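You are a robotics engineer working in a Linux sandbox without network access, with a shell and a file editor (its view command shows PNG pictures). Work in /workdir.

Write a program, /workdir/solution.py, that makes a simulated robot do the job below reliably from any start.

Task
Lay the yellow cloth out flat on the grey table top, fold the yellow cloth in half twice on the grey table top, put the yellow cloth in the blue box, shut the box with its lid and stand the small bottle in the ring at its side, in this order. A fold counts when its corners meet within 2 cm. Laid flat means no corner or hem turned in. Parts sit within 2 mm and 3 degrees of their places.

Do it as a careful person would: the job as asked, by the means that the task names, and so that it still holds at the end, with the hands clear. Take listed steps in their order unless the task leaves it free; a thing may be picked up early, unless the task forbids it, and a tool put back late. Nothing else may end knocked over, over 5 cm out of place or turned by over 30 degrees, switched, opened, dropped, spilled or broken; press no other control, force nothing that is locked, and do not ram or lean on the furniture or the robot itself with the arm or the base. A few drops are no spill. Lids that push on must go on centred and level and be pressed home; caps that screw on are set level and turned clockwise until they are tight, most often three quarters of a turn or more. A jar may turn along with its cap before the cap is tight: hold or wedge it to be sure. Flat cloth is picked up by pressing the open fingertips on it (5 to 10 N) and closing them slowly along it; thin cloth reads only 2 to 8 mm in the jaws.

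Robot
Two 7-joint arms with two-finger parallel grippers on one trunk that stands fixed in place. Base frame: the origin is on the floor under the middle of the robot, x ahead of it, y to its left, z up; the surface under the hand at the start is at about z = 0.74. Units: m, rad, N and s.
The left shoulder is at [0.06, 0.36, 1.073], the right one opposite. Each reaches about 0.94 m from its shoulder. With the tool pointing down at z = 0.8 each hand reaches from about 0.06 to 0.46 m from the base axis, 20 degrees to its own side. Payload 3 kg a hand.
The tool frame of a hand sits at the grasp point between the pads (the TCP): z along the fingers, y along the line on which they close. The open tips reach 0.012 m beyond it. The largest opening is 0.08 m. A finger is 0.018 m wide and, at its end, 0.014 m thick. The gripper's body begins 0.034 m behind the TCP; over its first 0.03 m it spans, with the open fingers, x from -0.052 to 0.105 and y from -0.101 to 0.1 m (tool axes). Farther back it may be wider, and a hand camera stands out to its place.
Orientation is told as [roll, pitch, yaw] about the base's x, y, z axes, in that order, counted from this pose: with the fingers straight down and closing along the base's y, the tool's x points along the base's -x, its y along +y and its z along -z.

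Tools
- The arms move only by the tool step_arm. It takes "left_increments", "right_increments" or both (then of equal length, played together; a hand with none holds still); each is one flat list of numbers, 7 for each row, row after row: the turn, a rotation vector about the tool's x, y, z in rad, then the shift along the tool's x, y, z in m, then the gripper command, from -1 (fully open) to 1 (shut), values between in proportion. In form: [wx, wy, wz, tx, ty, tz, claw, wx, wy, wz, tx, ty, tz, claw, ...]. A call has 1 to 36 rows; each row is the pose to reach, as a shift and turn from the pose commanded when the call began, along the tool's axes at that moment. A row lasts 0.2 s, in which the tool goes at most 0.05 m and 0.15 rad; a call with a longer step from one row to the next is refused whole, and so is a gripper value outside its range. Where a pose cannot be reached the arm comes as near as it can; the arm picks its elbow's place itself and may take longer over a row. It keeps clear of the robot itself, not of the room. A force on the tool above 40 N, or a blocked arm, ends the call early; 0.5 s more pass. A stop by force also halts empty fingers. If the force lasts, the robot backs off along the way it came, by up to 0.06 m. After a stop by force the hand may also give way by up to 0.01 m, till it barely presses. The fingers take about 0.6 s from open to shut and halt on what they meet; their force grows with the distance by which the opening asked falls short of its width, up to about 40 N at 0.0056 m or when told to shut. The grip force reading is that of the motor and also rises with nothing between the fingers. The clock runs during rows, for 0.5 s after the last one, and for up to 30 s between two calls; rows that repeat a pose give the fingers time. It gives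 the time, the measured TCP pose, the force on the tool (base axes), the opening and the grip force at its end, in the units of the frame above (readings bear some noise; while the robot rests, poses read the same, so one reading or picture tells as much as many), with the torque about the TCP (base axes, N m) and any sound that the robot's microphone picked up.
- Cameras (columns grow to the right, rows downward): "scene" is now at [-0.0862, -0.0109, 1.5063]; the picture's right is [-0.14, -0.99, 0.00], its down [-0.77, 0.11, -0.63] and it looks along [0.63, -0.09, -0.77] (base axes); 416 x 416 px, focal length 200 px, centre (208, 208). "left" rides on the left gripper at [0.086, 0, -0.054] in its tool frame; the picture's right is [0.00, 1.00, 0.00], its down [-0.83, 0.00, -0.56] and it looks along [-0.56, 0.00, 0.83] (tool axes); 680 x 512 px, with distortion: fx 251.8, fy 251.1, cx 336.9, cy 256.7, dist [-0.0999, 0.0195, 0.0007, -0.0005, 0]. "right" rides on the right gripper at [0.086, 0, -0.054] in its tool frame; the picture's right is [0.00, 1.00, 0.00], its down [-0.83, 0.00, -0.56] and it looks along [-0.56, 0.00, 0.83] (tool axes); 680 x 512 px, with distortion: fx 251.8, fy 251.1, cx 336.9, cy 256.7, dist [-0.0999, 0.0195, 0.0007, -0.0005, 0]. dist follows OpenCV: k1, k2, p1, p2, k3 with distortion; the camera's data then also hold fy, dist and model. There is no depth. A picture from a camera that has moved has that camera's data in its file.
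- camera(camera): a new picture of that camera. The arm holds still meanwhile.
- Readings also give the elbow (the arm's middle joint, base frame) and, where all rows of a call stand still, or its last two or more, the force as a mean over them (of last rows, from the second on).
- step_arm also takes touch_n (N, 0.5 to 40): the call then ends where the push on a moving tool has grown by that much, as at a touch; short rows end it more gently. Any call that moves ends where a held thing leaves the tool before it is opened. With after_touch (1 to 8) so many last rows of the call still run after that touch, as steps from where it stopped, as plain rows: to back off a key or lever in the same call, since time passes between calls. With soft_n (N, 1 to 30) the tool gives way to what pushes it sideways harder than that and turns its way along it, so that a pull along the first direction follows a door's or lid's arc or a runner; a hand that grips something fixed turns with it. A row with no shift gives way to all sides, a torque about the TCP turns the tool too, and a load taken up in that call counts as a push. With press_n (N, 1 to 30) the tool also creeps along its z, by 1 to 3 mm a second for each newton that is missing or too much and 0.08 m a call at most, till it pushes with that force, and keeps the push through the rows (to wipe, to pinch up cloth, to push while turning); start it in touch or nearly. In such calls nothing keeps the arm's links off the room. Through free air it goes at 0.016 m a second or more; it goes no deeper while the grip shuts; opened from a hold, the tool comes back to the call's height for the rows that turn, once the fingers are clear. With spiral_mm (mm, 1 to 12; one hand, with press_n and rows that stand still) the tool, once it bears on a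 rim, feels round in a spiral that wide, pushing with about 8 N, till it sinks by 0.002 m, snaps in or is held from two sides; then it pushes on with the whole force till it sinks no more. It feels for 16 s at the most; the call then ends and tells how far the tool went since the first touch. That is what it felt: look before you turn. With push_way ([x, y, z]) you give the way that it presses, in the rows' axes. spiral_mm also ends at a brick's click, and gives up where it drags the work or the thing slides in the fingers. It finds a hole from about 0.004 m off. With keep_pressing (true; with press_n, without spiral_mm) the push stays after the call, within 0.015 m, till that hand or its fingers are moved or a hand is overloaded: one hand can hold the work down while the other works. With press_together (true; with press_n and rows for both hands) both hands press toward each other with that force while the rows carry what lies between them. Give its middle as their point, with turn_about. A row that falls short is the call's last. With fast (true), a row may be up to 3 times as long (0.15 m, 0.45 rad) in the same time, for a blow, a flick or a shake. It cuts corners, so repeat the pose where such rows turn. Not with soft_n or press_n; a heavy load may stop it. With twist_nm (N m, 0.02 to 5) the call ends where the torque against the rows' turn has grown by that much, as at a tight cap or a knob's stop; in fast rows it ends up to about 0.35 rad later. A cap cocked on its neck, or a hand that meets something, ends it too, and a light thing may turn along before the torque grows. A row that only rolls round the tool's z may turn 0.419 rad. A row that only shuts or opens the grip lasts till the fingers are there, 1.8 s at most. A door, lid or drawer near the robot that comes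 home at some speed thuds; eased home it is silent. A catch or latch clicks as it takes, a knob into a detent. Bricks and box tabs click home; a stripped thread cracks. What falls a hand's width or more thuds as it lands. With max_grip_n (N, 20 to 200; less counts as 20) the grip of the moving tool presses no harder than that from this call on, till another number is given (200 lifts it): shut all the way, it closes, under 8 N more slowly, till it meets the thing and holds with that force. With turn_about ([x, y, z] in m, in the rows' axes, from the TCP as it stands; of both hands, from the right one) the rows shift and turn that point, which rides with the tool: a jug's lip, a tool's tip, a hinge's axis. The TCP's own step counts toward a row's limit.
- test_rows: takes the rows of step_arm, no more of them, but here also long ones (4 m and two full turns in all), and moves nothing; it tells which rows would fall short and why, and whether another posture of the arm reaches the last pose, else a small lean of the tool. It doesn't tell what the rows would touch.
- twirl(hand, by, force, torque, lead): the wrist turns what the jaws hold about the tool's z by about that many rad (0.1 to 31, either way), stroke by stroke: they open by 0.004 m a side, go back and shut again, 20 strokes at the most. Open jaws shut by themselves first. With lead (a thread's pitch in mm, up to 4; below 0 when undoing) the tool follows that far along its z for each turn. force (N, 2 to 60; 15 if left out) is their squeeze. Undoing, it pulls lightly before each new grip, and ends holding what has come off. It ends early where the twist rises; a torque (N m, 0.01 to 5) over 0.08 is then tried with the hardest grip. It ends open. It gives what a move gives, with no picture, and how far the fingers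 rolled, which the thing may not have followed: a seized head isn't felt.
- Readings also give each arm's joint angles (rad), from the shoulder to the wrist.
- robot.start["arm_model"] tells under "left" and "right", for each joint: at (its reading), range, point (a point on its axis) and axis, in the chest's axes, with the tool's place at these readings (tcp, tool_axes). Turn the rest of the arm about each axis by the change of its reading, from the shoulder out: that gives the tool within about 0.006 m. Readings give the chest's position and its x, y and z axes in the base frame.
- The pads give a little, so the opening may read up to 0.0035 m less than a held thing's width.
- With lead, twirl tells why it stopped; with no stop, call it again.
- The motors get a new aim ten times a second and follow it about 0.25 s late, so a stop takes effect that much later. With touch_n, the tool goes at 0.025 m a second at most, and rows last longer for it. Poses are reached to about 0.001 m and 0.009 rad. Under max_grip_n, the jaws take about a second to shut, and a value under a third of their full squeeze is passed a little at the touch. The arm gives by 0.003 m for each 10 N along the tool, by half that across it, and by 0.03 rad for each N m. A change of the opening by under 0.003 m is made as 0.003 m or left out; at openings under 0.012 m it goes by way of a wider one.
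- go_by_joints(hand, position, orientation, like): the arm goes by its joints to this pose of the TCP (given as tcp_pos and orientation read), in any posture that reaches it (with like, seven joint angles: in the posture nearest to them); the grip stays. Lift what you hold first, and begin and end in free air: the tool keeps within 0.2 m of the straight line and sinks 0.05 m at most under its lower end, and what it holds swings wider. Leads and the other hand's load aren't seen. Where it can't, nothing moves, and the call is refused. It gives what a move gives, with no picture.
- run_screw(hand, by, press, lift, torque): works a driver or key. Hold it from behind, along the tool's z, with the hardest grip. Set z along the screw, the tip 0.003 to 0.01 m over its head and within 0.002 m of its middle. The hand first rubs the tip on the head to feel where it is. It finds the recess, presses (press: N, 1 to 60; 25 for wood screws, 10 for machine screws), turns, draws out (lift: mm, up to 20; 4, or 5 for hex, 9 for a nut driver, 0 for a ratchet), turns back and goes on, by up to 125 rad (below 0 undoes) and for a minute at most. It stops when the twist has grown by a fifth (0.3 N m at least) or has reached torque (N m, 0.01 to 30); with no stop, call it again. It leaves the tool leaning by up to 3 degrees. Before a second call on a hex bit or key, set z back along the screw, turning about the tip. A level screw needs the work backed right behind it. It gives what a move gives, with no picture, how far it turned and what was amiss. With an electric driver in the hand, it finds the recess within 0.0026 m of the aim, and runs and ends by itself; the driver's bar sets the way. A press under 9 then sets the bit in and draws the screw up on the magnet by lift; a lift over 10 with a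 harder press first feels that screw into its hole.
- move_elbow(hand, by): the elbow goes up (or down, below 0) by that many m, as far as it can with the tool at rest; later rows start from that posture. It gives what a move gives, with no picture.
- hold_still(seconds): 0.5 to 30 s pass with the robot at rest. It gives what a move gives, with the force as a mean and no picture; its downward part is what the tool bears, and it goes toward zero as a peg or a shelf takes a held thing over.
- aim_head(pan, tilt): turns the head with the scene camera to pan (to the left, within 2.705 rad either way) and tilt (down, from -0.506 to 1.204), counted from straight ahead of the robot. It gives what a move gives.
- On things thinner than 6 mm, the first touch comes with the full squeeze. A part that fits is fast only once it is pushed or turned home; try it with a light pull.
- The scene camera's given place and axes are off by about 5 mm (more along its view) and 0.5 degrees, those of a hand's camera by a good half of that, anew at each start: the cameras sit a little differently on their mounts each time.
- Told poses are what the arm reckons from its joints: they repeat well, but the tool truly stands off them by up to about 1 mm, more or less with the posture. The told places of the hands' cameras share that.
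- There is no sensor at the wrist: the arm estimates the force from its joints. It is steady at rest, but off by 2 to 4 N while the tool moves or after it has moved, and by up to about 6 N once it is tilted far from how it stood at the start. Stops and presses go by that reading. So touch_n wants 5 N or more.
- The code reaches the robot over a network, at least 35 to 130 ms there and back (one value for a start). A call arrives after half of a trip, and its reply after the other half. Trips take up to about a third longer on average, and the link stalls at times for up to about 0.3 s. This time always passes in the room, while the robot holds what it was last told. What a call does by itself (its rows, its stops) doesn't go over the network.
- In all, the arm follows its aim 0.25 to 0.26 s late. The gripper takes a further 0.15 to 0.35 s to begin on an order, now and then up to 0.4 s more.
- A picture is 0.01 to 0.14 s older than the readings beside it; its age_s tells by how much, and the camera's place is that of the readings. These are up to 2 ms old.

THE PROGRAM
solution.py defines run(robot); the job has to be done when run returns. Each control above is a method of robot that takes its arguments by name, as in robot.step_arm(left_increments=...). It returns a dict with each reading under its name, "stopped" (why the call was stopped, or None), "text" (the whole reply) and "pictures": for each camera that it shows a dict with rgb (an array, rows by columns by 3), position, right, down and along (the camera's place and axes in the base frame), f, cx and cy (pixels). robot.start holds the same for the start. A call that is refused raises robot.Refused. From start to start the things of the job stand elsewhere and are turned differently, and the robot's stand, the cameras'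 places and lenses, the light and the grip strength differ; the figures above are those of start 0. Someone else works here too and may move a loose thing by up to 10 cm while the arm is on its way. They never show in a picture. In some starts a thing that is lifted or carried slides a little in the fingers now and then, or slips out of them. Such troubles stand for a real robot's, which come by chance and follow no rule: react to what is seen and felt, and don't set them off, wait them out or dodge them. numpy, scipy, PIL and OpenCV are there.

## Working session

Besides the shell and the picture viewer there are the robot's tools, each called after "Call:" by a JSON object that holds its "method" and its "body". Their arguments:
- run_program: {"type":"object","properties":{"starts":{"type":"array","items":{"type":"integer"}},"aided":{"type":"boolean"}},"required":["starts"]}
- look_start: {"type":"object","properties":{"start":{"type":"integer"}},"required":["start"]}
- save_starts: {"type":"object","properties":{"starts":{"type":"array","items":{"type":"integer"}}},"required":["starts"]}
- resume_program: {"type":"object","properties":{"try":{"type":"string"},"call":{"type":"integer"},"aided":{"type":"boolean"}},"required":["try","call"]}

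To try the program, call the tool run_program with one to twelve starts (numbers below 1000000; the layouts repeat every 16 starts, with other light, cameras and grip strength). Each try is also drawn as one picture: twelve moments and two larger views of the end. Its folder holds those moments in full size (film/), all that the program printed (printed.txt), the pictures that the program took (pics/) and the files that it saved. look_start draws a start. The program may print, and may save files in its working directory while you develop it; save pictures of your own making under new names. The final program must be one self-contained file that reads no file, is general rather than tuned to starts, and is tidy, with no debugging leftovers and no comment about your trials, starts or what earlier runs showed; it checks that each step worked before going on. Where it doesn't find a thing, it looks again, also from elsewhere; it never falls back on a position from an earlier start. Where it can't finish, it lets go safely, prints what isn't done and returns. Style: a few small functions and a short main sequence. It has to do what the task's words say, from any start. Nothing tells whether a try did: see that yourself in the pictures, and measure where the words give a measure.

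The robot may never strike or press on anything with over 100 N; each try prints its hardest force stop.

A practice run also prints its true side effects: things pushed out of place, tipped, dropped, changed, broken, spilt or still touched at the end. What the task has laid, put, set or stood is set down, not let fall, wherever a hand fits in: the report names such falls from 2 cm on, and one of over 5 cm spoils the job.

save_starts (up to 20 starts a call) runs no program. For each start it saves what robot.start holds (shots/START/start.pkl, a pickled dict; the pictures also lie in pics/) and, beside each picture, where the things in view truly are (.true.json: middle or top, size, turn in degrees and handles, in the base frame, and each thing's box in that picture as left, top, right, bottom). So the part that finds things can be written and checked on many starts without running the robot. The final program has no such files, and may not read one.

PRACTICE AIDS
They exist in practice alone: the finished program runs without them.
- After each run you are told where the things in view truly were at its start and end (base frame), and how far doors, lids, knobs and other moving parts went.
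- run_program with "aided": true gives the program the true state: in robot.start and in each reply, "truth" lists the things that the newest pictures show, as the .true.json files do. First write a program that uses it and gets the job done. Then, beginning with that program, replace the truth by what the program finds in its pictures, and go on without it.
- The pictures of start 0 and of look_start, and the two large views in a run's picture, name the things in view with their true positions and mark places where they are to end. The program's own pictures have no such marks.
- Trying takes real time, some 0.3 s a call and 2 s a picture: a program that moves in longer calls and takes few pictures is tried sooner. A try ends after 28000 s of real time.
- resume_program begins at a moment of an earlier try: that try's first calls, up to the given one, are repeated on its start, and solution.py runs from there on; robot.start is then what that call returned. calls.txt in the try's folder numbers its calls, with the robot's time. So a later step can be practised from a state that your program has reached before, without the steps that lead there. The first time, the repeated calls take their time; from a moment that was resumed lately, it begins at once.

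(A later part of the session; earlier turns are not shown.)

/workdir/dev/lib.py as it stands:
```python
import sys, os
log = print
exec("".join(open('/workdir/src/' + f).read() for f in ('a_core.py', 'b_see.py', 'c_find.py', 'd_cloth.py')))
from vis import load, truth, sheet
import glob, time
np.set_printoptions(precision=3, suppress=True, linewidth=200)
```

```bash
cd /workdir; cat src/c_*.py src/d_*.py
```

```text
# ---------------------------------------------------------------- finding things

STATIONS = [("right", 0.57, -0.55), ("right", 0.62, -0.15), ("right", 0.45, -0.68), ("right", 0.68, -0.68),
            ("right", 0.48, -0.3), ("left", 0.5, 0.3), ("left", 0.62, 0.08)]


def search(rig, name, see, z, stations=STATIONS):
    """Look over the table from one place after another until a thing is seen."""
    for hand, *xy in stations:
        rig.travel({hand: aim(hand, xy, 1.12, 0, 0.08, lean=0.25, toward=PI)})
        spot = see(Plan(rig.picture(hand), z))
        if spot is not None:
            return spot
    raise Failed(f"the {name} is nowhere to be seen")


def look_closely(rig, see, point, half=0.15):
    """The right camera's place, and where it sees a thing on the plane that faces it through a point."""
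    pic = rig.picture("right")
    facing, into_space = swung(pic, point, pic["position"] - point)
    spot = see(Plan(facing, point[2], point, half, 0.0006))
    if spot is None:
        raise Failed("the thing is no longer where it was seen")
    return pic["position"], into_space(spot)


def locate(rig, see, point, grip_at):
    """A thing's place in space, from two views on either side above the pose that would grip it."""
    total, weighted, rays = np.zeros((3, 3)), np.zeros(3), []
    for shift in (-0.05, 0.05):
        pose = grip_at(point + [0, 0, 0.12])
        pose[:3] += shift * axes(pose)[:, 1]
        rig.travel({"right": pose})
        eye, point = look_closely(rig, see, point)
        across = np.eye(3) - np.outer(point - eye, point - eye) / norm(point - eye) ** 2
        total, weighted, rays = total + across, weighted + across @ eye, rays + [(eye, across)]
    point = np.linalg.solve(total, weighted)
    if max(norm(across @ (point - eye)) for eye, across in rays) > 0.003 or not TABLE < point[2] < 0.88:
        raise Failed("two views of the thing disagree")
    return point


def find(rig, name, see, z, grip_at):
    return locate(rig, see, np.r_[search(rig, name, see, z), z], grip_at)


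def measure_box(rig, xy, z):
    """The box's pose from three views, which also calibrate the right camera, and these views."""
    for _ in range(2):
        pics, start = [], bearing(outward("right", xy))
        for turn, height in ((2.2, 0.19), (0.8, 0.14), (-0.6, 0.19)):
            rig.travel({"right": aim("right", xy, z + height, start + turn, 0.08)})
            pics.append(rig.picture("right"))
        box, mount, share = fit_square(pics, np.r_[xy[:2], z], range(6, 12))
        log("box", box, mount, share)
        if share > 0.6 and norm(box[:2] - xy[:2]) < 0.03 and abs(mount[:3]).max() < 0.012:
            rig.mount = rig.mount + mount
            return box, [remounted(pic, mount) for pic in pics]
        xy = box[:2]
    raise Failed("the box's outline is unclear")


def find_box(rig):
    return measure_box(rig, search(rig, "box", see_box, BOX_RIM), BOX_RIM)[0]


def survey(rig, known):
    """Find where the free part of the table begins, where the box stands and where the cloth lies."""
    rig.call("aim_head", pan=0, tilt=0.75)
    rig.park(*SIDE)
    known["near"] = search(rig, "laundry", see_laundry, 0.775, STATIONS[::-1])[0]
    known["box"] = find_box(rig)
    known.update(cloth=search(rig, "cloth", see_cloth, TABLE), folds=0, dragged=False, passed=None, misses=0)
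    log("near", known["near"])
    return True


# ---------------------------------------------------------------- the cloth

# The least and the most that the sides measure, how blunt a corner may be, and the share of the rectangle that is filled.
SHAPES = {"flat": ((0.274, 0.274), (0.292, 0.292), 0.013, 0.96),
          "folded once": ((0.136, 0.272), (0.152, 0.291), 0.0125, 0.93),
          "folded twice": ((0.136, 0.134), (0.156, 0.153), 0.017, 0.928),
          "boxed": ((0.132, 0.122), (0.162, 0.158), 0.03, 0.86)}


class Cloth:
    """The cloth's outline as seen from above."""

    def __init__(self, plan):
        if see_cloth(plan) is None:
            raise Failed("the cloth is not where it should be")
        self.plan, self.outline = plan, plan.outlines(plan.yellow)[0]
        self.depth = plan.depth(plan.filled(self.outline))
        self.room = plan.depth(~cv2.morphologyEx((plan.blue | plan.orange).astype(np.uint8), cv2.MORPH_OPEN, np.ones((7, 7))).astype(bool))
        hull = cv2.convexHull(self.outline.astype(np.float32))
        self.tips = cv2.approxPolyDP(hull, 0.006, True)[:, 0].astype(float)
        self.frame = cv2.boxPoints(cv2.minAreaRect(hull)).astype(float)
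        self.centre = self.frame.mean(0)

    def corner(self, *ways):
        """Where the two edges meet that face these ways."""
        tip = self.outline[np.argmax(self.outline @ sum(ways))]
        edges = self.outline[norm(self.outline - tip) < 0.02]
        return sum(way * np.mean(np.sort(edges @ way)[-len(edges) // 3:]) for way in ways)

    def sides(self):
        """The two sides of the enclosing rectangle as vectors: the one ahead and the one to the left."""
        sides = self.frame - np.roll(self.frame, 1, 0)
        return np.array([max(sides, key=lambda side: side[axis] / norm(side)) for axis in (0, 1)])

    def measures(self, shape, slack=0):
        """Whether the outline is a rectangle of the size of a shape, with all its corners there."""
        least, most, blunt, filled = SHAPES[shape]
        sides, gaps = norm(self.sides()), norm(self.outline[:, None] - self.frame).min(0)
        log("measures", shape, sides, gaps, round(area(self.outline) / sides.prod(), 3))
        return ((sides > least).all() and (sides < most).all() and gaps.max() < blunt + slack / 5
                and area(self.outline) > (filled - slack) * sides.prod())

    def lies_in(self, box):
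        around = abs(norm(self.plan.xy - self.centre) - 0.09) < 0.01
        return abs(spun(self.centre - box[:2], -box[3])).max() < BOX / 2 and self.plan.blue[around].mean() > 0.3

    def point(self, tip):
        """The angle that the cloth fills at a tip, and the way the tip points."""
        around = norm(self.plan.xy - tip) < 0.04
        inside = self.plan.xy[around & (self.depth > 0)]
        return 2 * PI * len(inside) / around.sum(), bearing(tip - inside.mean(0))

    def spot(self, tip, closing, inset):
        """The place nearest to a tip at which both fingertips stand on the cloth."""
        xy = self.plan.xy[self.depth > inset + 0.008]
        xy = xy[np.min([self.plan.at(self.depth, xy + s * GAP / 2 * unit(closing)) for s in (-1, 1)], 0) > inset]
        if not len(xy):
            raise Failed("the cloth offers no place to pinch")
        return xy[norm(xy - tip).argmin()]


def hand_for(xy):
    return "left" if xy[1] > 0.1 else "right"


def view_cloth(rig, xy, z=TABLE + 0.004):
    """Look down on the cloth, starting where it is expected."""
    for _ in range(4):
        hand = hand_for(xy)
        out = outward(hand, xy - [0.06, 0])
        rig.travel({hand: aim(hand, xy - [0.06, 0] + out * (np.clip(norm(out), 0.47, 0.76) / norm(out) - 1), 1.05, 0, 0.08, lean=0)})
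        plan = Plan(rig.picture(hand), z, xy, 0.34, 0.001)
        seen = see_cloth(plan)
        if seen is not None and norm(seen - xy) < 0.1:
            return Cloth(plan)
        xy = search(rig, "cloth", see_cloth, z) if seen is None else seen
    raise Failed("the cloth cannot be seen well")


def pinch(rig, poses, gap=GAP, layers=1):
    """Press the open fingertips on the cloth and close them along it. Returns how many layers each hand holds."""
    force = min(5 + 4 * layers, 15)
    rig.travel({h: np.r_[p[:2], 0.82, p[3:6], gap] for h, p in poses.items()})
    rig.move({h: [np.r_[p[:2], 0.757 + 0.003 * layers, p[3:6]]] for h, p in poses.items()}, step=0.004, touch_n=10)
    rig.jaws(poses, gap, hold=6, press_n=force)
    try:
        rig.jaws(poses, 0, rows=3, hold=1, press_n=force, max_grip_n=40)
    except Slipped:
        rig.jaws(poses, 0, hold=2, press_n=force)
    rig.move({h: [raised(rig.pose(h), 0.015)] for h in poses}, step=0.015)
    if not all(map(rig.holds, poses)):
        raise Failed("the pinch caught no cloth")
    return max(round(rig.width(h) / LAYER) for h in poses)


def unpinch(rig, hands, gap=0.045):
    rig.jaws(hands, gap, hold=2)
    rig.move({h: [raised(rig.pose(h), 0.06)] for h in hands}, step=0.03)


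def smooth_out(rig, hands, gap, shift=(0, 0), force=5):
    """Undo a pinch: press the fingertips down and open them along the cloth."""
    rig.jaws(hands, 0, hold=5, press_n=force)
    rig.jaws(hands, gap, rows=7, hold=2, shift=shift, press_n=force)
    rig.move({h: [raised(rig.pose(h), 0.06)] for h in hands}, step=0.03)


def hanging_length(rig, camera, top):
    """How much cloth hangs below the fingertips."""
    pic = rig.picture(camera)
    facing, into_space = swung(pic, top, (pic["position"] - top) * [1, 1, 0])
    plan = Plan(facing, top[2], top, 0.42, 0.003)
    plan.yellow &= norm((into_space(plan.xy) - top)[..., :2]) < 0.22
    if see_cloth(plan) is None:
        raise Failed("no cloth hangs from the fingers")
    return np.clip(top[2] - 0.015 - into_space(plan.outlines(plan.yellow)[0])[:, 2].min(), 0.1, 0.36)


def drape(length):
    """How far on and how high the held end goes while hanging cloth is laid down without sliding."""
    laid = length * np.array([0.05, 0.15, 0.3, 0.48, 0.65, 0.83, 1])
    bend = 0.45 * laid
    height = np.hypot(bend, length - laid) - bend
    return np.c_[np.r_[0, laid + bend * np.arccosh(1 + height / bend)], TABLE + 0.02 + np.r_[length - 0.005, height]]


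def best_tip(cloth):
    """The hand and pose that pinch the tip most like a free corner, with a little chance in the choice."""
    def merit(tip):
        room = cloth.plan.at(cloth.room, tip)
        return -abs(cloth.point(tip)[0] - 1.3) + DICE.normal(0, 0.15) - 40 * max(0, 0.04 - room) - 10 * max(0, lean(tip))
    def lean(xy):
        return lean_needed(hand_for(xy), xy, TABLE + 0.016)
    tip = max(cloth.tips, key=merit)
    hand, way = hand_for(tip), cloth.point(tip)[1]
    upright, ahead = -0.25 < lean(tip) <= 0, bearing(outward(hand, tip))
    yaw = ahead + wrap(way - PI / 2 - ahead, PI) if upright else ahead
    xy = cloth.spot(tip, yaw + PI / 2, DICE.uniform(0.01, 0.016))
    return hand, aim(hand, xy, TABLE + 0.016, yaw, lean=0 if upright else lean(xy)), way


def drag_out(rig, cloth, near):
    """Hang the cloth from one tip and draw it out across the free part of the table."""
    hand, pose, way = best_tip(cloth)
    other, side, x = OTHER[hand], SIDE[hand], near + 0.1
    rig.travel({other: aim(other, [0.62, -0.38 * side], 1.0, side * PI / 2, 0.08, lean=0.95, toward=side * PI / 2)})
    layers = pinch(rig, {hand: pose})
    yaw = 0 if side * np.sin(way - pose[3]) < 0 else -side * PI
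    rig.go(hand, aim(hand, pose, 0.95, pose[3]), aim(hand, pose + [0.05, 0, 0, 0, 0, 0], 1.15, pose[3]),
           aim(hand, [x, 0.3 * side], 1.22, yaw), hold=3)
    length = hanging_length(rig, other, rig.pose(hand)[:3])
    log("DRAG", hand, layers, round(length, 3), pose, way)
    path = drape(length) - [length, 0]
    path = np.vstack([path[0] + [-0.09, 0.025], path[:-1] - [0.04, 0], [0, 0.775]])
    rig.go(hand, *(aim(hand, [x, -side * (0.1 + on)], z, yaw) for on, z in path), step=0.025)
    unpinch(rig, [hand])


def best_edge(cloth, near):
    """The flaw of the stretch most like a whole side, the poses that pinch its ends, and whether the cloth lies beyond."""
    def usable(hand, pose):
        fingers = pose[:2] + np.outer([-1, 1], unit(pose[3] + PI / 2)) * (GAP / 2 + 0.007)
        return norm(outward(hand, pose)) < 0.785 and pose[0] > near and cloth.plan.at(cloth.room, fingers).min() > 0.013
    found = [(np.inf, None, False)]
    for left in cloth.tips:
        for right in cloth.tips:
            along = bearing(left - right)
            if abs(along - PI / 2) > 0.9 or not 0.2 < norm(left - right) < 0.305:
                continue
            poses = {h: aim(h, cloth.spot(tip, along + PI / 2, 0.009), TABLE, along - PI * (h == "left"), lean=0)
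                     for h, tip in (("left", left), ("right", right))}
            if norm(poses["left"][:2] - poses["right"][:2]) > 0.17 and all(usable(*item) for item in poses.items()):
                beyond = np.mean((cloth.plan.xy[cloth.depth > 0] - right) @ unit(along - PI / 2) > 0)
                flaw = abs(norm(left - right) - CLOTH) / 0.03 + min(beyond, 1 - beyond) / 0.06
                flaw += sum(max(0, abs(cloth.point(tip)[0] - PI / 2) - 0.15) for tip in (left, right)) / 0.6
                found.append((flaw + DICE.uniform(0, 0.3), poses, beyond > 0.5))
    return min(found, key=lambda edge: edge[0])


def carry_spread(rig, places, wider=0.0, **options):
    """Move both hands side by side through places given as x, z and perhaps a forward lean."""
    span = norm((rig.pose("left") - rig.pose("right"))[:2]) + wider
    return rig.move({h: [aim(h, [x, SIDE[h] * span / 2], z, -SIDE[h] * PI / 2, None, *lean, toward=0)
                         for x, z, *lean in places] for h in SIDE}, **options)


def hang_spread(rig, poses, near):
    """Lift the cloth by two pinches and stretch it between the hands. Returns how many layers they hold."""
    layers = pinch(rig, poses)
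    carry_spread(rig, [(near + 0.08, 0.87), (near + 0.08, 1.1)], step=0.03)
    taut = carry_spread(rig, [(near + 0.08, 1.1)], wider=0.05, step=0.004, touch_n=6)
    carry_spread(rig, [(near + 0.08, 1.1)], wider=-0.006, hold=2)
    log("SPREAD", layers, taut, round(norm(poses["left"][:2] - poses["right"][:2]), 3), round(norm((rig.pose("left") - rig.pose("right"))[:2]), 3))
    return layers


def lay_away(rig, near):
    """Lay the hanging cloth down away from the robot, which leaves its lower end in front."""
    path = drape(hanging_length(rig, "scene", np.array([near + 0.08, 0, 1.1])))
    carry_spread(rig, [(near + 0.01, path[0, 1] + 0.02)], hold=2)
    carry_spread(rig, [(near + min(0.045 + on, 0.24), max(z, 0.78)) for on, z in path], step=0.025)
    unpinch(rig, SIDE)


def lay_flat(rig, near):
    """Lay the cloth that hangs by a whole side toward the robot and smooth out the pinched ridges."""
    far, path = near + ROOM - 0.08, drape(CLOTH - GAP - 0.01)
    carry_spread(rig, [(far + 0.015, path[0, 1] + 0.03, 0.8)], hold=3)
    carry_spread(rig, [(far - on, z, max(0, 0.75 - 5.5 * on)) for on, z in path], step=0.025)
    smooth_out(rig, SIDE, GAP, (0.002 - GAP / 2, 0))


def unfold(rig, cloth, near, dragged):
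    """One move toward a flat cloth. Returns whether the move was a drag."""
    flaw, poses, beyond = best_edge(cloth, near)
    fairly_open = area(cloth.outline) > 0.6 * CLOTH ** 2
    log("EDGE", round(flaw, 2), beyond, fairly_open)
    if flaw > 4.5 or not (fairly_open or dragged):
        drag_out(rig, cloth, near)
        return True
    if hang_spread(rig, poses, near) == 1 and flaw < 1.2 and fairly_open and beyond:
        lay_flat(rig, near)
    else:
        lay_away(rig, near)
    return False


# By the number of layers: each hand's corner and its distance from it along the edge, the jaws' gap, how far
# inside the edge it pinches, and where it sets down: short of the far edge, to the side, and at what height.
FOLDS = {1: ({"right": (0, 0.014), "left": (1, -0.014)}, 0.034, 0.023, 0.063, (0.005, 0.001), 0.774),
         2: ({"right": (0, 0.08)}, 0.048, 0.03, 0.06, (0.001, 0.001), 0.783)}


def fold(rig, cloth, way, across, layers):
    """Pinch one edge, flip it over and take it to the edge ahead. Returns whether the pinch held all layers.

    The flip drags the cloth, so the far corners are measured again on the way. The edge is set down short
    of them; the opening fingers then roll the pinched hem out over the rest of the way.
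    """
    def poses(corners, turn, *places):
        edge = unit(bearing(corners[1] - corners[0]))
        return {h: [aim(h, corners[i] + along * edge + on * spun(way, turn), z,
                        in_range(h, corners[i], bearing(along * across) + turn), *gap) for on, z, *gap in places]
                for h, (i, along) in holds.items()}

    def far_corners(on):
        pics = [rig.picture(h) for h in holds]
        return np.array([Cloth(Plan(pics[-i], cloth.plan.z, start[i] + on * way, 0.065, 0.0005)).corner(side * across, way)
                         for i, side in enumerate((-1, 1))])

    holds, gap, inset, short, aside, z = FOLDS[layers]
    start, far = (np.array([cloth.corner(side * across, end * way) for side in (-1, 1)]) for end in (-1, 1))
    rig.travel({h: pose for h, (pose,) in poses(start, 0, (inset + 0.025 + DRAGGED, 0.85, gap)).items()})
    before = far_corners(CLOTH)
    if pinch(rig, {h: pose for h, (pose,) in poses(start, 0, (inset, TABLE + 0.016)).items()}, gap, layers) < layers:
        smooth_out(rig, holds, gap)
        return False
    rig.move(poses(start, 0, (inset, 0.81), (inset - 0.04, 0.862), (inset + 0.025, 0.85)), step=0.022, hold=1)
    slid = far_corners(CLOTH - DRAGGED) - before
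    if norm(slid + DRAGGED * way).max() > 0.05:
        raise Failed("the far corners are not where they should be")
    goal = far + slid + np.outer(aside, across)
    turn = wrap(bearing(goal[1] - goal[0]) - bearing(far[1] - far[0]))
    free = (goal.mean(0) - rig.pose("right")[:2]) @ spun(way, turn)
    short += np.clip(5 * (0.118 - free), 0, 0.03) * (layers == 2)
    log("FOLD", layers, start.ravel(), goal.ravel(), slid.ravel(), round(turn, 3), round(free, 4), round(short, 4))
    rig.move(poses(goal, turn, (-short - 0.015, 0.812), (-short, z)), step=0.02)
    rig.jaws(holds, 0.02, hold=2)
    rig.move(poses(goal, turn, (0.02 - short, z, 0.045), (0.06 - short, z), (0.07 - short, z + 0.05)), step=0.012)
    return True


def lift_folded(rig, cloth):
    """Pinch all layers of the folded cloth into a ridge beside its last fold."""
    ahead, left = cloth.sides()
    xy = cloth.centre + left * (0.058 / norm(left) - 0.5)
    return pinch(rig, {"right": aim("right", xy, TABLE + 0.025, bearing(ahead))}, 0.08, layers=4)


# The way down of the folded cloth (ahead, left, height): its hanging open side trails, so that no corner tucks under.
LANDING = np.array([(0.014, 0.082, 0.9), (0.014, 0.082, 0.836), (0.01, 0.055, 0.818), (0.005, 0.028, 0.804), (0, 0, 0.783), (0, 0, 0.772)])


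def landing(xy, yaw):
    return [aim("right", xy[:2] + spun(place[:2], yaw), place[2], yaw) for place in LANDING]


def carry_folded(rig, xy, yaw):
    here = rig.pose("right")
    rig.go("right", aim("right", here, 0.9, here[3]), aim("right", [0.64, -0.38], 0.9, (here[3] + yaw) / 2),
           landing(xy, yaw)[0], step=0.035, hold=1)


def set_folded(rig, xy, yaw):
    rig.go("right", landing(xy, yaw)[1])
    rig.go("right", *landing(xy, yaw)[2:], step=0.005, touch_n=8)
    smooth_out(rig, ["right"], 0.08, -0.015 * unit(yaw + PI / 2), force=9)


def into_box(rig, cloth, box):
    if lift_folded(rig, cloth) < 4:
        return smooth_out(rig, ["right"], 0.08, force=9)
    xy, yaw = box, wrap(box[3], PI / 2)
    carry_folded(rig, xy, yaw)
    seen, _, share = fit_square([rig.picture("right")], box, [])
    log("hover", seen - box, share)
    if share < 0.2 or norm(seen[:2] - box[:2]) > 0.006:
        xy, yaw = cloth.centre, bearing(cloth.sides()[0])
        carry_folded(rig, xy, yaw)
    set_folded(rig, xy, yaw)


def out_of_box(rig, cloth, near):
    lift_folded(rig, cloth)
    carry_folded(rig, np.array([near + 0.12, -0.05]), 0)
    set_folded(rig, np.array([near + 0.12, -0.05]), 0)


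def box_cloth(rig, known):
    """Look at the cloth and make the move that its shape calls for. Returns whether it lies twice folded in the box.

    A poor fold is shaken out and made anew. The test eases for a shape that has passed it before, and after many misses.
    """
    folds, near = known["folds"], known["near"]
    cloth = view_cloth(rig, known["cloth"], TABLE + (0.004, 0.01, 0.018)[folds])
    log("ROUND", folds, round(rig.state["clock"]), corners(rig))
    boxed = cloth.lies_in(known["box"])
    shape = "boxed" if boxed else ("flat", "folded once", "folded twice")[folds]
    slack = 0.02 * (shape == known["passed"]) + 0.005 * max(0, known["misses"] - 2)
    good = cloth.measures(shape, slack) and (folds == 2 or not boxed)
    known.update(cloth=np.array([near + 0.14, 0]), passed=shape if good else None)
    ahead, left = cloth.sides() / norm(cloth.sides())[:, None]
    if not good:
        known.update(folds=0, misses=known["misses"] + (folds > 0))
        known["dragged"] = out_of_box(rig, cloth, near) if boxed else unfold(rig, cloth, near, known["dragged"])
    elif folds < 2:
        known["folds"] += fold(rig, cloth, *((left, ahead, 2) if folds else (ahead, left, 1)))
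    elif not boxed:
        known["box"] = find_box(rig)
        into_box(rig, cloth, known["box"])
        known["cloth"] = rig.pose("right")[:2]
    return good and boxed
```

```bash
cd /workdir; cat src/e_*.py src/f_*.py src/z_*.py; cat dev/sum.sh dev/meas.py dev/f1.py
```

```text
# ---------------------------------------------------------------- the lid and the bottle

def pick_up(rig, see, point, pose, size):
    """Close the right hand on a located thing, making sure on the way down that it is still there."""
    rig.travel({"right": raised(pose, 0.05)})
    for height in (0.05, 0):
        touched = height == 0 and rig.go("right", pose, step=0.005, touch_n=8)
        if touched or norm(look_closely(rig, see, point, 0.06)[1] - point) > 0.008:
            raise Failed("the thing has moved")
    rig.jaws(["right"], 0, max_grip_n=40)
    if abs(rig.width("right") - size) > 0.005:
        release(rig)
        raise Failed("the grip missed")
    return rig.pose("right")


def lower(rig, pose, above):
    """Lower the load from above a pose until it touches; returns how far above the pose it stayed."""
    rig.go("right", raised(pose, above), step=0.03)
    rig.go("right", raised(pose, -0.012), step=0.002, touch_n=5)
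    return rig.pose("right")[2] - pose[2]


def fit_in(rig, home, above, play):
    """Lower the load into its seat, feeling round for it if it lands on the rim."""
    if lower(rig, home, above) > play:
        rig.jaws(["right"], 0, hold=2, press_n=7, spiral_mm=5)
    log("high", rig.pose("right")[2] - home[2])
    if rig.pose("right")[2] - home[2] > play:
        raise Failed("it did not go home")


def release(rig):
    rig.jaws(["right"], 0.055, rows=3, hold=2)
    here = rig.pose("right")
    rig.go("right", np.r_[here[:3] - 0.07 * axes(here)[:, 2], here[3:]], step=0.025)


def set_down(rig, pose, height=0.11):
    here = rig.pose("right")
    rig.go("right", raised(here, max(0, pose[2] + height - here[2])), raised(pose, height))
    lower(rig, pose, 0.03)
    release(rig)


def place(rig, grip, how, *where):
    """Put a gripped thing in its place and let go; if that fails, set it back where it was taken."""
    try:
        how(rig, grip, *where)
    except Failed:
        if rig.holds("right"):
            set_down(rig, grip)
        raise
    release(rig)


def knob_grip(point):
    """Far out the tool must lean; it then has its camera on the high side."""
    lean = lean_needed("right", point, point[2])
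    yaw = bearing(outward("right", point)) + (PI if lean_needed("right", point, TABLE) > 0 else 0.5)
    return aim("right", point, point[2] + 0.001, yaw, 0.06, lean)


def moved_along(pose, held, goal):
    """The tool's pose that takes a held thing from one pose to another."""
    turn = axes(goal) @ axes(held).T
    return pose_of(goal[:3] + turn @ (pose[:3] - held[:3]), turn @ axes(pose), pose[3] + goal[3] - held[3])


def lid_in_hand(rig, guess):
    lid, _, share = fit_square([rig.picture("right")], guess, [2, 4, 5])
    log("lid", lid, share)
    if share < 0.35:
        raise Failed("the lid's outline is unclear")
    return lid


def seat_lid(rig, grip, box):
    """Carry the gripped lid level to the box, see how it sits in the hand, and lower it in."""
    lid = lid_in_hand(rig, np.r_[grip[:2], LID_ON_TABLE])
    turn = bearing(outward("right", box)) + 0.5 - grip[3]
    yaw = lid[3] + turn + wrap(box[3] - lid[3] - turn, PI / 2)
    via = np.array([0.55, max(lid[1], box[1], -0.68)])
    way = [np.r_[lid[:2] + (via - lid[:2]) * min(1, 2 * t), 0.87, lid[3] + (yaw - lid[3]) * t, 0, 0] for t in np.linspace(0, 1, 5)]
    way += [np.r_[box[:2], z, yaw, 0, 0] for z in (0.87, LID_ON_BOX + 0.025)]
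    rig.go("right", *(moved_along(grip, lid, goal) for goal in way), hold=1)
    pose = rig.pose("right")
    fit_in(rig, moved_along(pose, lid_in_hand(rig, moved_along(lid, grip, pose)), raised(way[-1], -0.025)), 0.01, 0.002)


def shut_box(rig, known):
    """One attempt to shut the box. A lid that lies askew on it is first taken back to the table."""
    knob = find(rig, "lid", see_knob, KNOB_Z, knob_grip)
    log("knob", knob)
    if knob[2] > KNOB_Z + 0.008 and "lid" in known:
        pick_up(rig, see_knob, knob, knob_grip(knob), KNOB)
        set_down(rig, knob_grip(known["lid"]))
        return False
    known["lid"], known["box"] = knob, find_box(rig)
    place(rig, pick_up(rig, see_knob, knob, knob_grip(knob), KNOB), seat_lid, known["box"])
    home = np.r_[known["box"][:2], KNOB_Z + LID_ON_BOX - LID_ON_TABLE]
    off = locate(rig, see_knob, home, knob_grip) - home
    log("knob off", off)
    return norm(off[:2]) < 0.008 and abs(off[2]) < 0.004


def bottle_grip(point, by_wall=False):
    """The camera is on the open side; by the wall on the right, the hand also leans away from it."""
    pose = aim("right", point, point[2] - 0.015, -PI / 2, 0.06, max(0, lean_needed("right", point, point[2])))
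    pose[4] -= 0.12 * (by_wall or point[1] < BY_WALL)
    return pose


def right_bottle(rig, cap):
    """Take the fallen bottle by its body, turn it cap up and stand it on the free part of the table."""
    rig.travel({"right": bottle_grip(cap + [0, 0.02, 0.18])})
    plan = Plan(rig.picture("right"), cap[2], cap, 0.09, 0.001)
    body = np.dstack(np.meshgrid(np.linspace(0.02, 0.07, 20), np.linspace(-0.013, 0.013, 14)))
    foot = max(np.linspace(-PI, PI, 180), key=lambda way: plan.at(plan.rgb.min(2), cap[:2] + spun(body, way)).mean())
    pose = aim("right", cap[:2] + 0.027 * unit(foot), cap[2] + 0.002, in_range("right", cap, foot), 0.05, 0.4, foot)
    log("lying", foot, pose)
    if pose[1] < BY_WALL and np.sin(foot) > -0.8:
        raise Failed("the bottle lies too near the wall for the hand")
    grip = pick_up(rig, see_cap, cap, pose, BOTTLE)
    rig.go("right", raised(grip, 0.9 - grip[2]), aim("right", [0.7, -0.35], 0.9, -PI / 2, lean=0.4, toward=PI / 2))
    set_down(rig, aim("right", [0.7, -0.28], CAP_Z - 0.027, -PI / 2, lean=PI / 2 - 0.4, toward=PI / 2), 0.06)


def insert_bottle(rig, grip, cap, ring):
    along = axes(grip)[:2, 1]
    foot = cap[:2] + along * ((grip[:2] - cap[:2]) @ along)
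    home = np.r_[grip[:3] + np.r_[ring - foot, CAP_IN_RING - cap[2]], grip[3:]]
    rig.go("right", raised(grip, home[2] + 0.08 - grip[2]), raised(home, 0.08), raised(home, 0.05), step=0.03)
    fit_in(rig, home, 0.04, 0.01)


def stand_bottle(rig, known):
    """One attempt to stand the bottle in the ring. Returns whether it was already seen to stand there."""
    cap = find(rig, "bottle", see_cap, CAP_Z, bottle_grip)
    lid = search(rig, "lid", see_knob, KNOB_Z + LID_ON_BOX - LID_ON_TABLE)
    box, pics = measure_box(rig, lid, LID_ON_BOX)
    off = min(norm(box[:2] + spun(RING_PLACE, box[3] + side * PI / 2) - cap[:2]) for side in range(4))
    log("cap", cap, off, box)
    if off < 0.006 and abs(cap[2] - CAP_IN_RING) < 0.005:
        return True
    floor = LID_ON_BOX if abs(spun(cap[:2] - box[:2], -box[3])).max() < BOX / 2 else TABLE
    if cap[2] < floor + 0.045:
        right_bottle(rig, cap)
    else:
        ring = fit_ring(pics, box)
        log("ring", ring)
        place(rig, pick_up(rig, see_cap, cap, bottle_grip(cap, ring[1] < BY_WALL), BOTTLE), insert_bottle, cap, ring)
    return False


# ---------------------------------------------------------------- the job

def let_go(rig):
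    """Lower whatever is held until it touches, open the hands and take them clear."""
    for hand in SIDE:
        with suppress(Failed):
            if rig.holds(hand):
                rig.go(hand, raised(rig.pose(hand), 0.775 - rig.pose(hand)[2]), step=0.005, touch_n=6)
    with suppress(Failed):
        if shut := [hand for hand in SIDE if rig.gap[hand] == 0]:
            unpinch(rig, shut, 0.055)
    with suppress(Failed):
        rig.park(*SIDE)


def persist(rig, attempt, known, tries):
    """Repeat an attempt until it reports its step as done."""
    for _ in range(tries):
        try:
            if attempt(rig, known):
                return True
        except (Failed, IndexError, ValueError) as why:
            print(f"{attempt.__name__}: {why}")
            let_go(rig)
    return False


def run(robot):
    rig, known = Rig(robot), {}
    steps = [("survey the table", survey, 4),
             ("lay the cloth flat, fold it twice and put it in the box", box_cloth, 40),
             ("shut the box", shut_box, 8),
             ("stand the bottle in the ring", stand_bottle, 10)]
    while steps and persist(rig, steps[0][1], known, steps[0][2]):
        steps.pop(0)
    let_go(rig)
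    print("Not done: " + "; ".join(name for name, *_ in steps) if steps else "All done.")


# ---- DEBUG
import pickle, builtins, sys, time
LOG = open("log.txt", "w")
def log(*a):
    builtins.print(*a, file=LOG, flush=True)
np.set_printoptions(precision=4, suppress=True, linewidth=220)
def _caller():
    f = sys._getframe(2); names = []
    while f and len(names) < 4:
        n = f.f_code.co_name
        if n not in ("move", "go", "play", "jaws", "_play", "_say", "travel", "<lambda>", "<listcomp>", "<dictcomp>", "picture", "_picture") : names.append(n)
        if n == "run": break
        f = f.f_back
    return names
_init0, _play0 = Rig.__init__, Rig.play
def _init(self, robot):
    _init0(self, robot); self.n = 0; self.truth = robot.start.get("truth"); self.calls = 0
def _thing(self, name):
    tr = self.truth
    if not tr: return None
    tr = tr["things"] if isinstance(tr, dict) else tr
    return next((t for t in tr if t["name"] == name), None)
def _play(self, paths, **kw):
    try:
        return _play0(self, paths, **kw)
    finally:
        _say(self, paths)
def _say(self, paths):
    s = self.state; r = s["stopped"]
    out = []
    for h, w in paths.items():
        err = norm(self.pose(h)[:3] - w[-1][:3])
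        out.append(f"{h[0].upper()} {self.pose(h).round(3)} F={s[h+'_contact_force']} w={s[h+'_grip_width']} gf={s[h+'_grip_force']:.0f} E={np.round(s[h+'_elbow'],2)} q={np.round(s[h+'_joint angles'],1)}" + (f" SHORT {err:.3f}" if err > 0.012 and not r else ""))
    snd = [l for l in s["text"].split("\n") if "sound" in l.lower() or "heard" in l.lower()]
    log("t=%.1f" % s["clock"], _caller()[0], *out, "STOP " + r[:90] if r else "", *snd)
def _picture(self, camera, tag=None):
    r = self.robot.camera(camera=camera)
    pic = r["pictures"][camera]
    pic = {**pic, **{key: np.array(pic[key], float) for key in ("position", "right", "down", "along")}}
    self.n += 1
    if camera == "right": pic = remounted(pic, self.mount)
    tag = tag or "-".join(_caller()[:2][::-1])
    self.truth = r.get("truth")
    pickle.dump(dict(pic=pic, truth=self.truth, pose={h: self.pose(h) for h in SIDE}, mount=self.mount, state={k: v for k, v in self.state.items() if k not in ("pictures", "arm_model")}), open(f"s{self.n:03d}_{camera}_{tag}.pkl", "wb"))
    t = self.thing("yellow cloth")
    log("  shot", self.n, camera, tag, *([t["own_corners"], t["lies_open"]] if t else []))
    return pic
Rig.__init__, Rig.play, Rig.picture, Rig.thing = _init, _play, _picture, _thing

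def print(*a):
    log("PRINT", *a); builtins.print(*a)

def variant():
    L = open("/tmp/queue").read().split("\n"); open("/tmp/queue", "w").write("\n".join(L[1:])); log("VARIANT", L[0]); return L[0]

def corners(g):
    t = g.thing("yellow cloth")
    if not t: return ""
    c = np.array(t["own_corners"]) * 1000
    d = norm(c[:, None, :2] - c[:, :2])
    if d.max() < 90:
        c = c[np.argsort(-c[:, 2])]
        return "PACK %d " % d.max() + " ".join(str(v) for v in (c - [*c[2:, :2].mean(0), 740]).round().astype(int))
    pairs = sorted(d[np.triu_indices(4, 1)])
    if pairs[1] < 50: return "STRIP %d %d" % (pairs[0], pairs[1])
    return "open %s sides %s" % (t["lies_open"], np.round(pairs[:4]).astype(int))
#!/bin/bash
r=$1; shift
for s in "$@"; do echo "== $s"; grep -E "^(${K:-near|DRAG|SPREAD|PRINT|FOLD})" /workdir/runs/${r}_start$s/log.txt | sed -E "s/array//g; s/ +/ /g; s/\[ /[/g; s/'//g" | cut -c1-${W:-100}; done
from lib import *
import re
I=lambda a:'('+','.join(str(int(round(x*1000))) for x in a)+')'
kind=sys.argv[1]
for r in sys.argv[2:]:
    for f in sorted(glob.glob(r+'/s*view_cloth*')):
        d=load(f); t=truth(d,'yellow cloth')
        if not t: continue
        c=np.array(t['own_corners']); dd=np.sort(norm(c[:,None,:2]-c[:,:2])[np.triu_indices(4,1)])
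        k='pack' if dd[-1]<0.09 and t['lies_open']<0.33 else 'strip' if dd[1]<0.05 and dd[2]>0.23 else 'flat' if t['lies_open']>0.85 else None
        if k!=kind: continue
        z=dict(flat=0.744,strip=0.75,pack=0.758)[k]
        cl=Cloth(Plan(d['pic'],z,t['centre'],0.34,0.001))
        gaps=norm(cl.outline[:,None]-cl.frame).min(0)
        print(f.split('/')[-2][:11],f.split('/')[-1][:4],I(dict(flat=dd[:4],strip=dd[:2],pack=dd[-1:])[k]),t['lies_open'],'top',round(t['top_z']*1000-740),'sides',I(norm(cl.sides())),'gaps',I(np.sort(gaps)),'area',round(area(cl.outline)*1e4),'fill',round(area(cl.outline)/np.prod(norm(cl.sides())),3))
from vis import *
import sys,re
# f1.py rundirs : first-fold errors
ims=[]
for r in sys.argv[1:]:
    L=open(r+'/log.txt').read().split('\n')
    for i,l in enumerate(L):
        if l.startswith('FOLD 1'):
            n=lambda l:int(l.split()[1])
            before=[n(x) for x in L[:i] if x.startswith('  shot') and 'view_cloth' in x][-1]
            mid=[n(x) for x in L[:i] if x.startswith('  shot')][-1]
            after=[n(x) for x in L[i:] if x.startswith('  shot') and 'view_cloth' in x]
            if not after: continue
            f=lambda k:glob.glob(f'{r}/s{k:03d}*')[0]
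            c0,cm,c1=[np.array(truth(load(f(k)),'yellow cloth')['own_corners'])*1000 for k in (before,mid,after[0])]
            d=c0[:,:2]-c0[:,:2].mean(0); o=[int(np.argmax(d@w)) for w in ([-1,-1],[1,-1],[1,1],[-1,1])]
            c0,cm,c1=c0[o],cm[o],c1[o]
            v=np.array([float(x) for x in re.findall(r'-?\d+\.\d*',l)])[:8].reshape(4,2)[[1,0,3,2]]*1000
            w=[x for x in L[:i] if ' pinch ' in x][-1]
            I=lambda a:str(np.round(a).astype(int)).replace('  ',' ').replace('[ ','[')
            print(r[-11:],after[0],'T-B R',I((c1[0]-c1[1])),'L',I((c1[3]-c1[2])),'| start err R',I(v[1]-c0[0,:2]),'L',I(v[0]-c0[3,:2]),'goal err R',I(v[3]-cm[1,:2]),'L',I(v[2]-cm[2,:2]),'B moved',I(c1[1,:2]-cm[1,:2]),I(c1[2,:2]-cm[2,:2]),re.findall(r'w=([0-9.]+)',w))
            a=(c0[1]+c0[2]-c0[0]-c0[3])[:2]; a/=np.linalg.norm(a); F=np.array([a,[-a[1],a[0]]])
            print('     turn %.1f'%np.degrees(np.arctan2(a[1],a[0])),'B slide R',I(F@(cm[1]-c0[1])[:2]),'L',I(F@(cm[2]-c0[2])[:2]),'hand move R',I(F@(v[3]-v[1])),'L',I(F@(v[2]-v[0])),'T mid R',I(cm[0]-c0[0]),'L',I(cm[3]-c0[3]))
            ims.append(f(after[0]))
open('/tmp/files','w').write(' '.join(ims))
```

```bash
cd /workdir; K="ROUND|PRINT|FOLD 2" W=170 dev/sum.sh 112 13 14 15 16 17 19 21 23 24
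```

```text
== 13
ROUND 0 29 open 0.41 sides [73 111 118 135]
PRINT box_cloth: the pinch caught no cloth
ROUND 0 58 open 0.43 sides [93 117 126 134]
PRINT box_cloth: the pinch caught no cloth
ROUND 0 86 open 0.46 sides [103 115 128 143]
PRINT box_cloth: what was held left the fingers
ROUND 0 118 open 0.47 sides [114 118 128 143]
ROUND 0 164 open 0.6 sides [135 135 202 204]
ROUND 0 206 open 0.77 sides [117 189 272 278]
ROUND 0 242 open 0.86 sides [200 215 275 279]
ROUND 0 277 open 1.0 sides [272 276 278 279]
ROUND 1 312 STRIP 3 10
FOLD 2 [0.6438 -0.1374 0.7863 -0.125 ] [0.6511 0.04 0.7947 0.0415] [0.0283 -0.1008 0.0309 -0.1111] -0.073 0.1161 0.0695
ROUND 2 337 PACK 23 [3 -20 24] [-1 4 16] [-1 0 10] [1 0 3]
ROUND 2 384 PACK 27 [4 -21 28] [-1 6 21] [2 2 14] [-2 -2 8]
PRINT All done.
== 14
ROUND 0 26 open 0.45 sides [113 113 142 160]
ROUND 0 63 open 0.46 sides [131 145 167 193]
ROUND 0 101 open 0.48 sides [52 177 227 249]
ROUND 0 149 open 0.46 sides [102 148 176 186]
ROUND 0 189 open 0.48 sides [56 206 253 262]
ROUND 0 232 open 0.69 sides [137 161 193 228]
ROUND 0 271 open 0.56 sides [155 166 183 250]
PRINT box_cloth: what was held left the fingers
ROUND 0 308 STRIP 32 37
ROUND 0 344 open 0.35 sides [42 66 96 199]
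PRINT box_cloth: the pinch caught no cloth
ROUND 0 366 open 0.36 sides [42 63 94 210]
PRINT box_cloth: the pinch caught no cloth
ROUND 0 391 open 0.38 sides [42 63 93 226]
PRINT box_cloth: the pinch caught no cloth
ROUND 0 417 open 0.38 sides [43 63 95 227]
ROUND 0 467 open 0.54 sides [26 117 143 190]
ROUND 0 509 open 0.63 sides [129 171 191 233]
ROUND 0 552 open 1.0 sides [274 275 275 276]
ROUND 1 591 STRIP 4 9
ROUND 1 614 STRIP 5 12
FOLD 2 [0.6339 -0.144 0.7654 -0.149 ] [0.6407 0.0295 0.7783 0.0265] [0.0077 -0.0938 0.0083 -0.0975] -0.027 0.1195 0.06
ROUND 2 639 PACK 12 [-2 -10 28] [-2 2 26] [-2 2 14] [2 -2 6]
ROUND 2 690 PACK 15 [-1 -8 29] [-4 6 27] [0 4 19] [0 -4 12]
PRINT All done.
== 15
ROUND 0 24 open 0.44 sides [107 118 134 150]
ROUND 0 66 open 0.56 sides [98 163 209 227]
PRINT box_cloth: what was held left the fingers
ROUND 0 90 open 0.59 sides [98 166 214 237]
ROUND 0 128 open 0.71 sides [156 208 239 266]
ROUND 0 169 open 1.0 sides [276 276 277 277]
ROUND 1 202 STRIP 2 5
FOLD 2 [0.6761 -0.1414 0.8135 -0.1379] [0.6977 0.0363 0.8351 0.0225] [0.0221 -0.1048 0.0232 -0.1151] -0.074 0.1137 0.0815
ROUND 2 226 PACK 29 [4 -28 23] [2 -2 19] [0 -2 12] [0 2 3]
ROUND 2 276 PACK 33 [8 -29 25] [-4 0 21] [0 -4 13] [0 4 8]
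PRINT shut_box: stopped in row 4 (right hand): the force on the tool passed its limit at 40 N (the readings are from after the stop)
PRINT shut_box: stopped in row 10 (right hand): the force on the tool passed its limit at 41 N (the readings are from after the stop)
PRINT shut_box: stopped in row 10 (right hand): the force on the tool passed its limit at 61 N (the readings are from after the stop)
PRINT shut_box: stopped in row 10 (right hand): the force on the tool passed its limit at 50 N (the readings are from after the stop)
PRINT shut_box: stopped in row 10 (right hand): the force on the tool passed its limit at 40 N (the readings are from after the stop)
PRINT shut_box: stopped in row 10 (right hand): the force on the tool passed its limit at 40 N (the readings are from after the stop)
PRINT shut_box: stopped in row 10 (right hand): the force on the tool passed its limit at 66 N (the readings are from after the stop)
PRINT shut_box: stopped in row 10 (right hand): the force on the tool passed its limit at 45 N (the readings are from after the stop)
PRINT Not done: shut the box; stand the bottle in the ring
== 16
ROUND 0 26 open 0.39 sides [94 135 142 148]
PRINT box_cloth: the pinch caught no cloth
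ROUND 0 56 open 0.42 sides [93 143 152 170]
ROUND 0 99 open 0.36 sides [94 111 172 174]
ROUND 0 132 open 0.56 sides [84 195 238 274]
ROUND 0 178 open 0.65 sides [87 144 148 186]
ROUND 0 218 open 0.83 sides [139 231 262 270]
ROUND 0 259 open 1.0 sides [276 277 277 279]
ROUND 1 292 STRIP 7 9
FOLD 2 [0.6352 -0.1425 0.7743 -0.1352] [0.642 0.0475 0.7785 0.0412] [0.0115 -0.0933 0.0118 -0.1001] -0.05 0.1265 0.06
ROUND 2 317 PACK 28 [-6 -8 23] [-8 20 9] [-2 0 9] [2 0 3]
ROUND 0 358 STRIP 16 36
ROUND 0 401 open 0.45 sides [101 112 144 154]
ROUND 0 437 open 0.7 sides [90 109 269 277]
ROUND 0 480 open 1.0 sides [277 277 278 278]
ROUND 1 510 STRIP 6 7
FOLD 2 [0.6327 -0.1402 0.7693 -0.1364] [0.6284 0.0323 0.7652 0.0252] [0.0001 -0.1114 -0.0007 -0.115 ] -0.026 0.1113 0.09
ROUND 2 534 PACK 22 [-6 -20 22] [-8 2 21] [-2 0 14] [2 0 5]
ROUND 2 581 PACK 25 [-16 -16 26] [-10 2 20] [-2 6 16] [2 -6 7]
PRINT All done.
== 17
ROUND 0 23 open 0.39 sides [94 135 142 148]
ROUND 0 74 open 0.42 sides [89 111 160 199]
ROUND 0 115 open 0.69 sides [89 163 225 253]
ROUND 0 156 open 1.0 sides [274 277 277 279]
ROUND 1 185 STRIP 3 7
FOLD 2 [0.6282 -0.1367 0.767 -0.1328] [0.6163 0.0311 0.7528 0.0318] [-0.0078 -0.1122 -0.0085 -0.1135] -0.009 0.1106 0.09
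ROUND 2 210 PACK 36 [6 -32 18] [-10 0 16] [-2 0 11] [2 0 5]
ROUND 0 248 STRIP 45 46
ROUND 0 283 open 0.63 sides [56 135 224 276]
ROUND 0 327 open 1.0 sides [268 274 276 277]
ROUND 1 357 open 0.52 sides [60 60 274 277]
ROUND 0 406 open 0.41 sides [60 62 184 243]
ROUND 0 446 open 0.56 sides [89 125 179 259]
ROUND 0 489 open 0.63 sides [148 190 264 275]
ROUND 0 529 open 1.0 sides [276 276 277 278]
ROUND 1 564 STRIP 10 15
FOLD 2 [0.6294 -0.1399 0.7675 -0.1356] [0.6417 0.0456 0.7793 0.0374] [0.0117 -0.0963 0.0113 -0.1038] -0.054 0.1236 0.06
ROUND 2 590 PACK 27 [3 -15 21] [-2 12 13] [-7 2 9] [7 -2 4]
ROUND 0 632 PACK 87 [2 -24 4] [-25 50 3] [-22 24 3] [22 -24 3]
ROUND 0 670 open 0.65 sides [54 137 191 199]
ROUND 0 704 open 0.7 sides [113 183 216 236]
ROUND 0 746 open 1.0 sides [276 277 277 278]
ROUND 1 777 STRIP 3 5
FOLD 2 [0.6238 -0.1418 0.7599 -0.1417] [0.647 0.0403 0.7841 0.0223] [0.0189 -0.1004 0.0179 -0.1115] -0.081 0.1184 0.06
ROUND 2 807 PACK 23 [2 0 21] [-4 22 10] [-2 -1 9] [2 1 3]
ROUND 0 846 STRIP 35 37
ROUND 0 893 STRIP 26 40
ROUND 0 940 open 0.49 sides [46 178 187 199]
ROUND 0 979 open 0.76 sides [165 172 210 242]
ROUND 0 1022 open 1.0 sides [276 276 276 278]
ROUND 1 1051 STRIP 2 5
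FOLD 2 [0.6252 -0.1384 0.7654 -0.1391] [0.6407 0.0311 0.7781 0.0222] [0.0106 -0.1088 0.01 -0.1157] -0.05 0.1101 0.09
ROUND 2 1080 PACK 21 [8 -19 23] [2 -3 14] [0 1 8] [0 -1 3]
ROUND 2 1128 PACK 17 [10 -14 26] [4 -2 19] [0 1 12] [0 -1 7]
PRINT shut_box: the thing has moved
PRINT All done.
== 19
ROUND 0 25 open 0.39 sides [94 135 142 148]
ROUND 0 69 open 0.65 sides [62 124 184 206]
ROUND 0 113 open 0.45 sides [6 114 117 227]
ROUND 0 152 open 0.7 sides [135 167 222 235]
ROUND 0 185 open 0.85 sides [190 207 272 278]
ROUND 0 221 open 1.0 sides [276 277 277 277]
ROUND 1 256 STRIP 3 6
FOLD 2 [0.6836 -0.1444 0.8224 -0.138 ] [0.6838 0.0338 0.8227 0.0329] [0.0062 -0.1073 0.0054 -0.1085] -0.009 0.1196 0.06
ROUND 2 282 PACK 14 [-4 -6 22] [-6 8 18] [-2 2 8] [2 -2 3]
ROUND 2 331 PACK 14 [-5 -8 26] [-5 6 20] [-2 2 12] [2 -2 7]
PRINT All done.
== 21
ROUND 0 23 open 0.4 sides [69 121 129 129]
PRINT box_cloth: what was held left the fingers
ROUND 0 58 open 0.42 sides [82 132 144 150]
PRINT box_cloth: what was held left the fingers
ROUND 0 94 open 0.44 sides [93 133 146 156]
PRINT box_cloth: what was held left the fingers
ROUND 0 126 open 0.48 sides [112 137 157 163]
ROUND 0 163 open 0.66 sides [101 139 189 200]
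ROUND 0 200 open 0.68 sides [103 162 270 277]
ROUND 0 240 open 1.0 sides [276 277 278 279]
ROUND 1 270 STRIP 9 10
FOLD 2 [0.6762 -0.1417 0.8156 -0.1391] [0.6836 0.0393 0.8191 0.034 ] [0.0056 -0.1023 0.0051 -0.1044] -0.016 0.1211 0.06
ROUND 2 302 PACK 16 [0 -8 20] [-6 6 13] [-4 0 9] [4 0 3]
ROUND 2 347 PACK 14 [-2 -8 26] [-6 6 16] [0 -2 13] [0 2 7]
PRINT All done.
== 23
ROUND 0 27 open 0.46 sides [113 113 141 160]
PRINT box_cloth: what was held left the fingers
ROUND 0 69 open 0.22 sides [48 53 81 111]
ROUND 0 102 open 0.36 sides [76 106 106 136]
PRINT box_cloth: what was held left the fingers
ROUND 0 128 open 0.39 sides [78 106 110 145]
ROUND 0 177 open 0.57 sides [76 84 208 238]
ROUND 0 218 open 0.59 sides [50 121 237 256]
ROUND 0 261 open 0.99 sides [269 276 276 276]
ROUND 1 297 STRIP 2 6
FOLD 2 [0.6335 -0.1394 0.7717 -0.1313] [0.6517 0.0363 0.7914 0.0362] [0.0263 -0.1012 0.0287 -0.1043] -0.022 0.1165 0.0676
ROUND 2 328 PACK 23 [4 -22 29] [-2 -2 17] [0 1 11] [0 -1 6]
ROUND 2 380 PACK 22 [6 -20 31] [-3 -2 22] [1 0 17] [-1 0 11]
PRINT All done.
== 24
ROUND 0 28 open 0.37 sides [57 108 127 129]
PRINT box_cloth: the pinch caught no cloth
ROUND 0 56 open 0.39 sides [61 116 132 133]
ROUND 0 93 open 0.48 sides [129 140 157 168]
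ROUND 0 131 open 0.56 sides [116 170 190 274]
PRINT box_cloth: the pinch caught no cloth
ROUND 0 164 open 0.56 sides [117 170 195 275]
ROUND 0 208 open 0.54 sides [91 116 134 225]
ROUND 0 247 open 0.57 sides [127 127 165 270]
ROUND 0 286 open 0.39 sides [59 90 143 169]
ROUND 0 325 open 0.37 sides [46 76 224 270]
ROUND 0 372 open 0.4 sides [11 88 151 157]
ROUND 0 404 open 0.58 sides [171 173 239 275]
ROUND 0 444 open 1.0 sides [272 273 274 276]
ROUND 1 474 STRIP 3 3
FOLD 2 [0.678 -0.134 0.819 -0.1318] [0.7043 0.0453 0.8452 0.0312] [0.0243 -0.1017 0.0242 -0.1128] -0.078 0.1171 0.0646
ROUND 2 501 PACK 23 [4 -8 21] [2 14 17] [2 -2 9] [-2 2 3]
ROUND 0 538 open 0.48 sides [38 156 194 232]
ROUND 0 575 open 0.5 sides [32 204 209 234]
ROUND 0 611 STRIP 37 48
ROUND 0 656 open 0.49 sides [113 147 152 184]
ROUND 0 693 open 0.73 sides [128 175 180 249]
ROUND 0 736 open 1.0 sides [274 274 275 275]
ROUND 1 767 STRIP 4 5
FOLD 2 [0.6818 -0.1456 0.8201 -0.1345] [0.6761 0.0267 0.8126 0.0265] [0.0059 -0.1114 0.005 -0.1128] -0.01 0.1106 0.09
ROUND 2 792 PACK 39 [15 -35 20] [0 -3 17] [2 -1 11] [-2 1 5]
ROUND 0 831 open 0.53 sides [39 53 239 275]
ROUND 0 868 open 0.5 sides [67 89 212 245]
ROUND 0 916 open 0.53 sides [116 117 146 205]
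ROUND 0 958 open 0.88 sides [195 265 266 278]
ROUND 0 997 open 0.78 sides [117 225 237 267]
ROUND 0 1040 open 1.0 sides [275 278 278 278]
ROUND 1 1069 STRIP 1 6
FOLD 2 [0.6822 -0.143 0.821 -0.1388] [0.6756 0.0266 0.8147 0.0234] [-0.0054 -0.112 -0.0053 -0.114 ] -0.014 0.1105 0.09
ROUND 2 1094 PACK 32 [-4 -32 21] [-12 0 20] [0 0 9] [0 0 3]
ROUND 0 1139 open 0.37 sides [60 70 84 86]
PRINT box_cloth: the pinch caught no cloth
ROUND 0 1164 open 0.38 sides [56 65 86 88]
PRINT box_cloth: the pinch caught no cloth
ROUND 0 1190 open 0.38 sides [52 66 86 86]
PRINT box_cloth: the pinch caught no cloth
ROUND 0 1214 open 0.38 sides [48 67 84 86]
ROUND 0 1256 open 0.69 sides [9 176 180 222]
ROUND 0 1298 open 0.71 sides [105 212 218 268]
ROUND 0 1338 open 1.0 sides [274 275 275 278]
ROUND 1 1368 STRIP 2 4
FOLD 2 [0.6779 -0.1395 0.819 -0.139 ] [0.6739 0.0332 0.8141 0.0303] [-0.0059 -0.1077 -0.006 -0.1083] -0.005 0.1156 0.0722
ROUND 2 1393 PACK 23 [8 -19 24] [0 3 16] [2 0 11] [-2 0 5]
ROUND 0 1426 STRIP 18 26
PRINT Not done: lay the cloth flat, fold it twice and put it in the box; shut the box; stand the bottle in the ring
```

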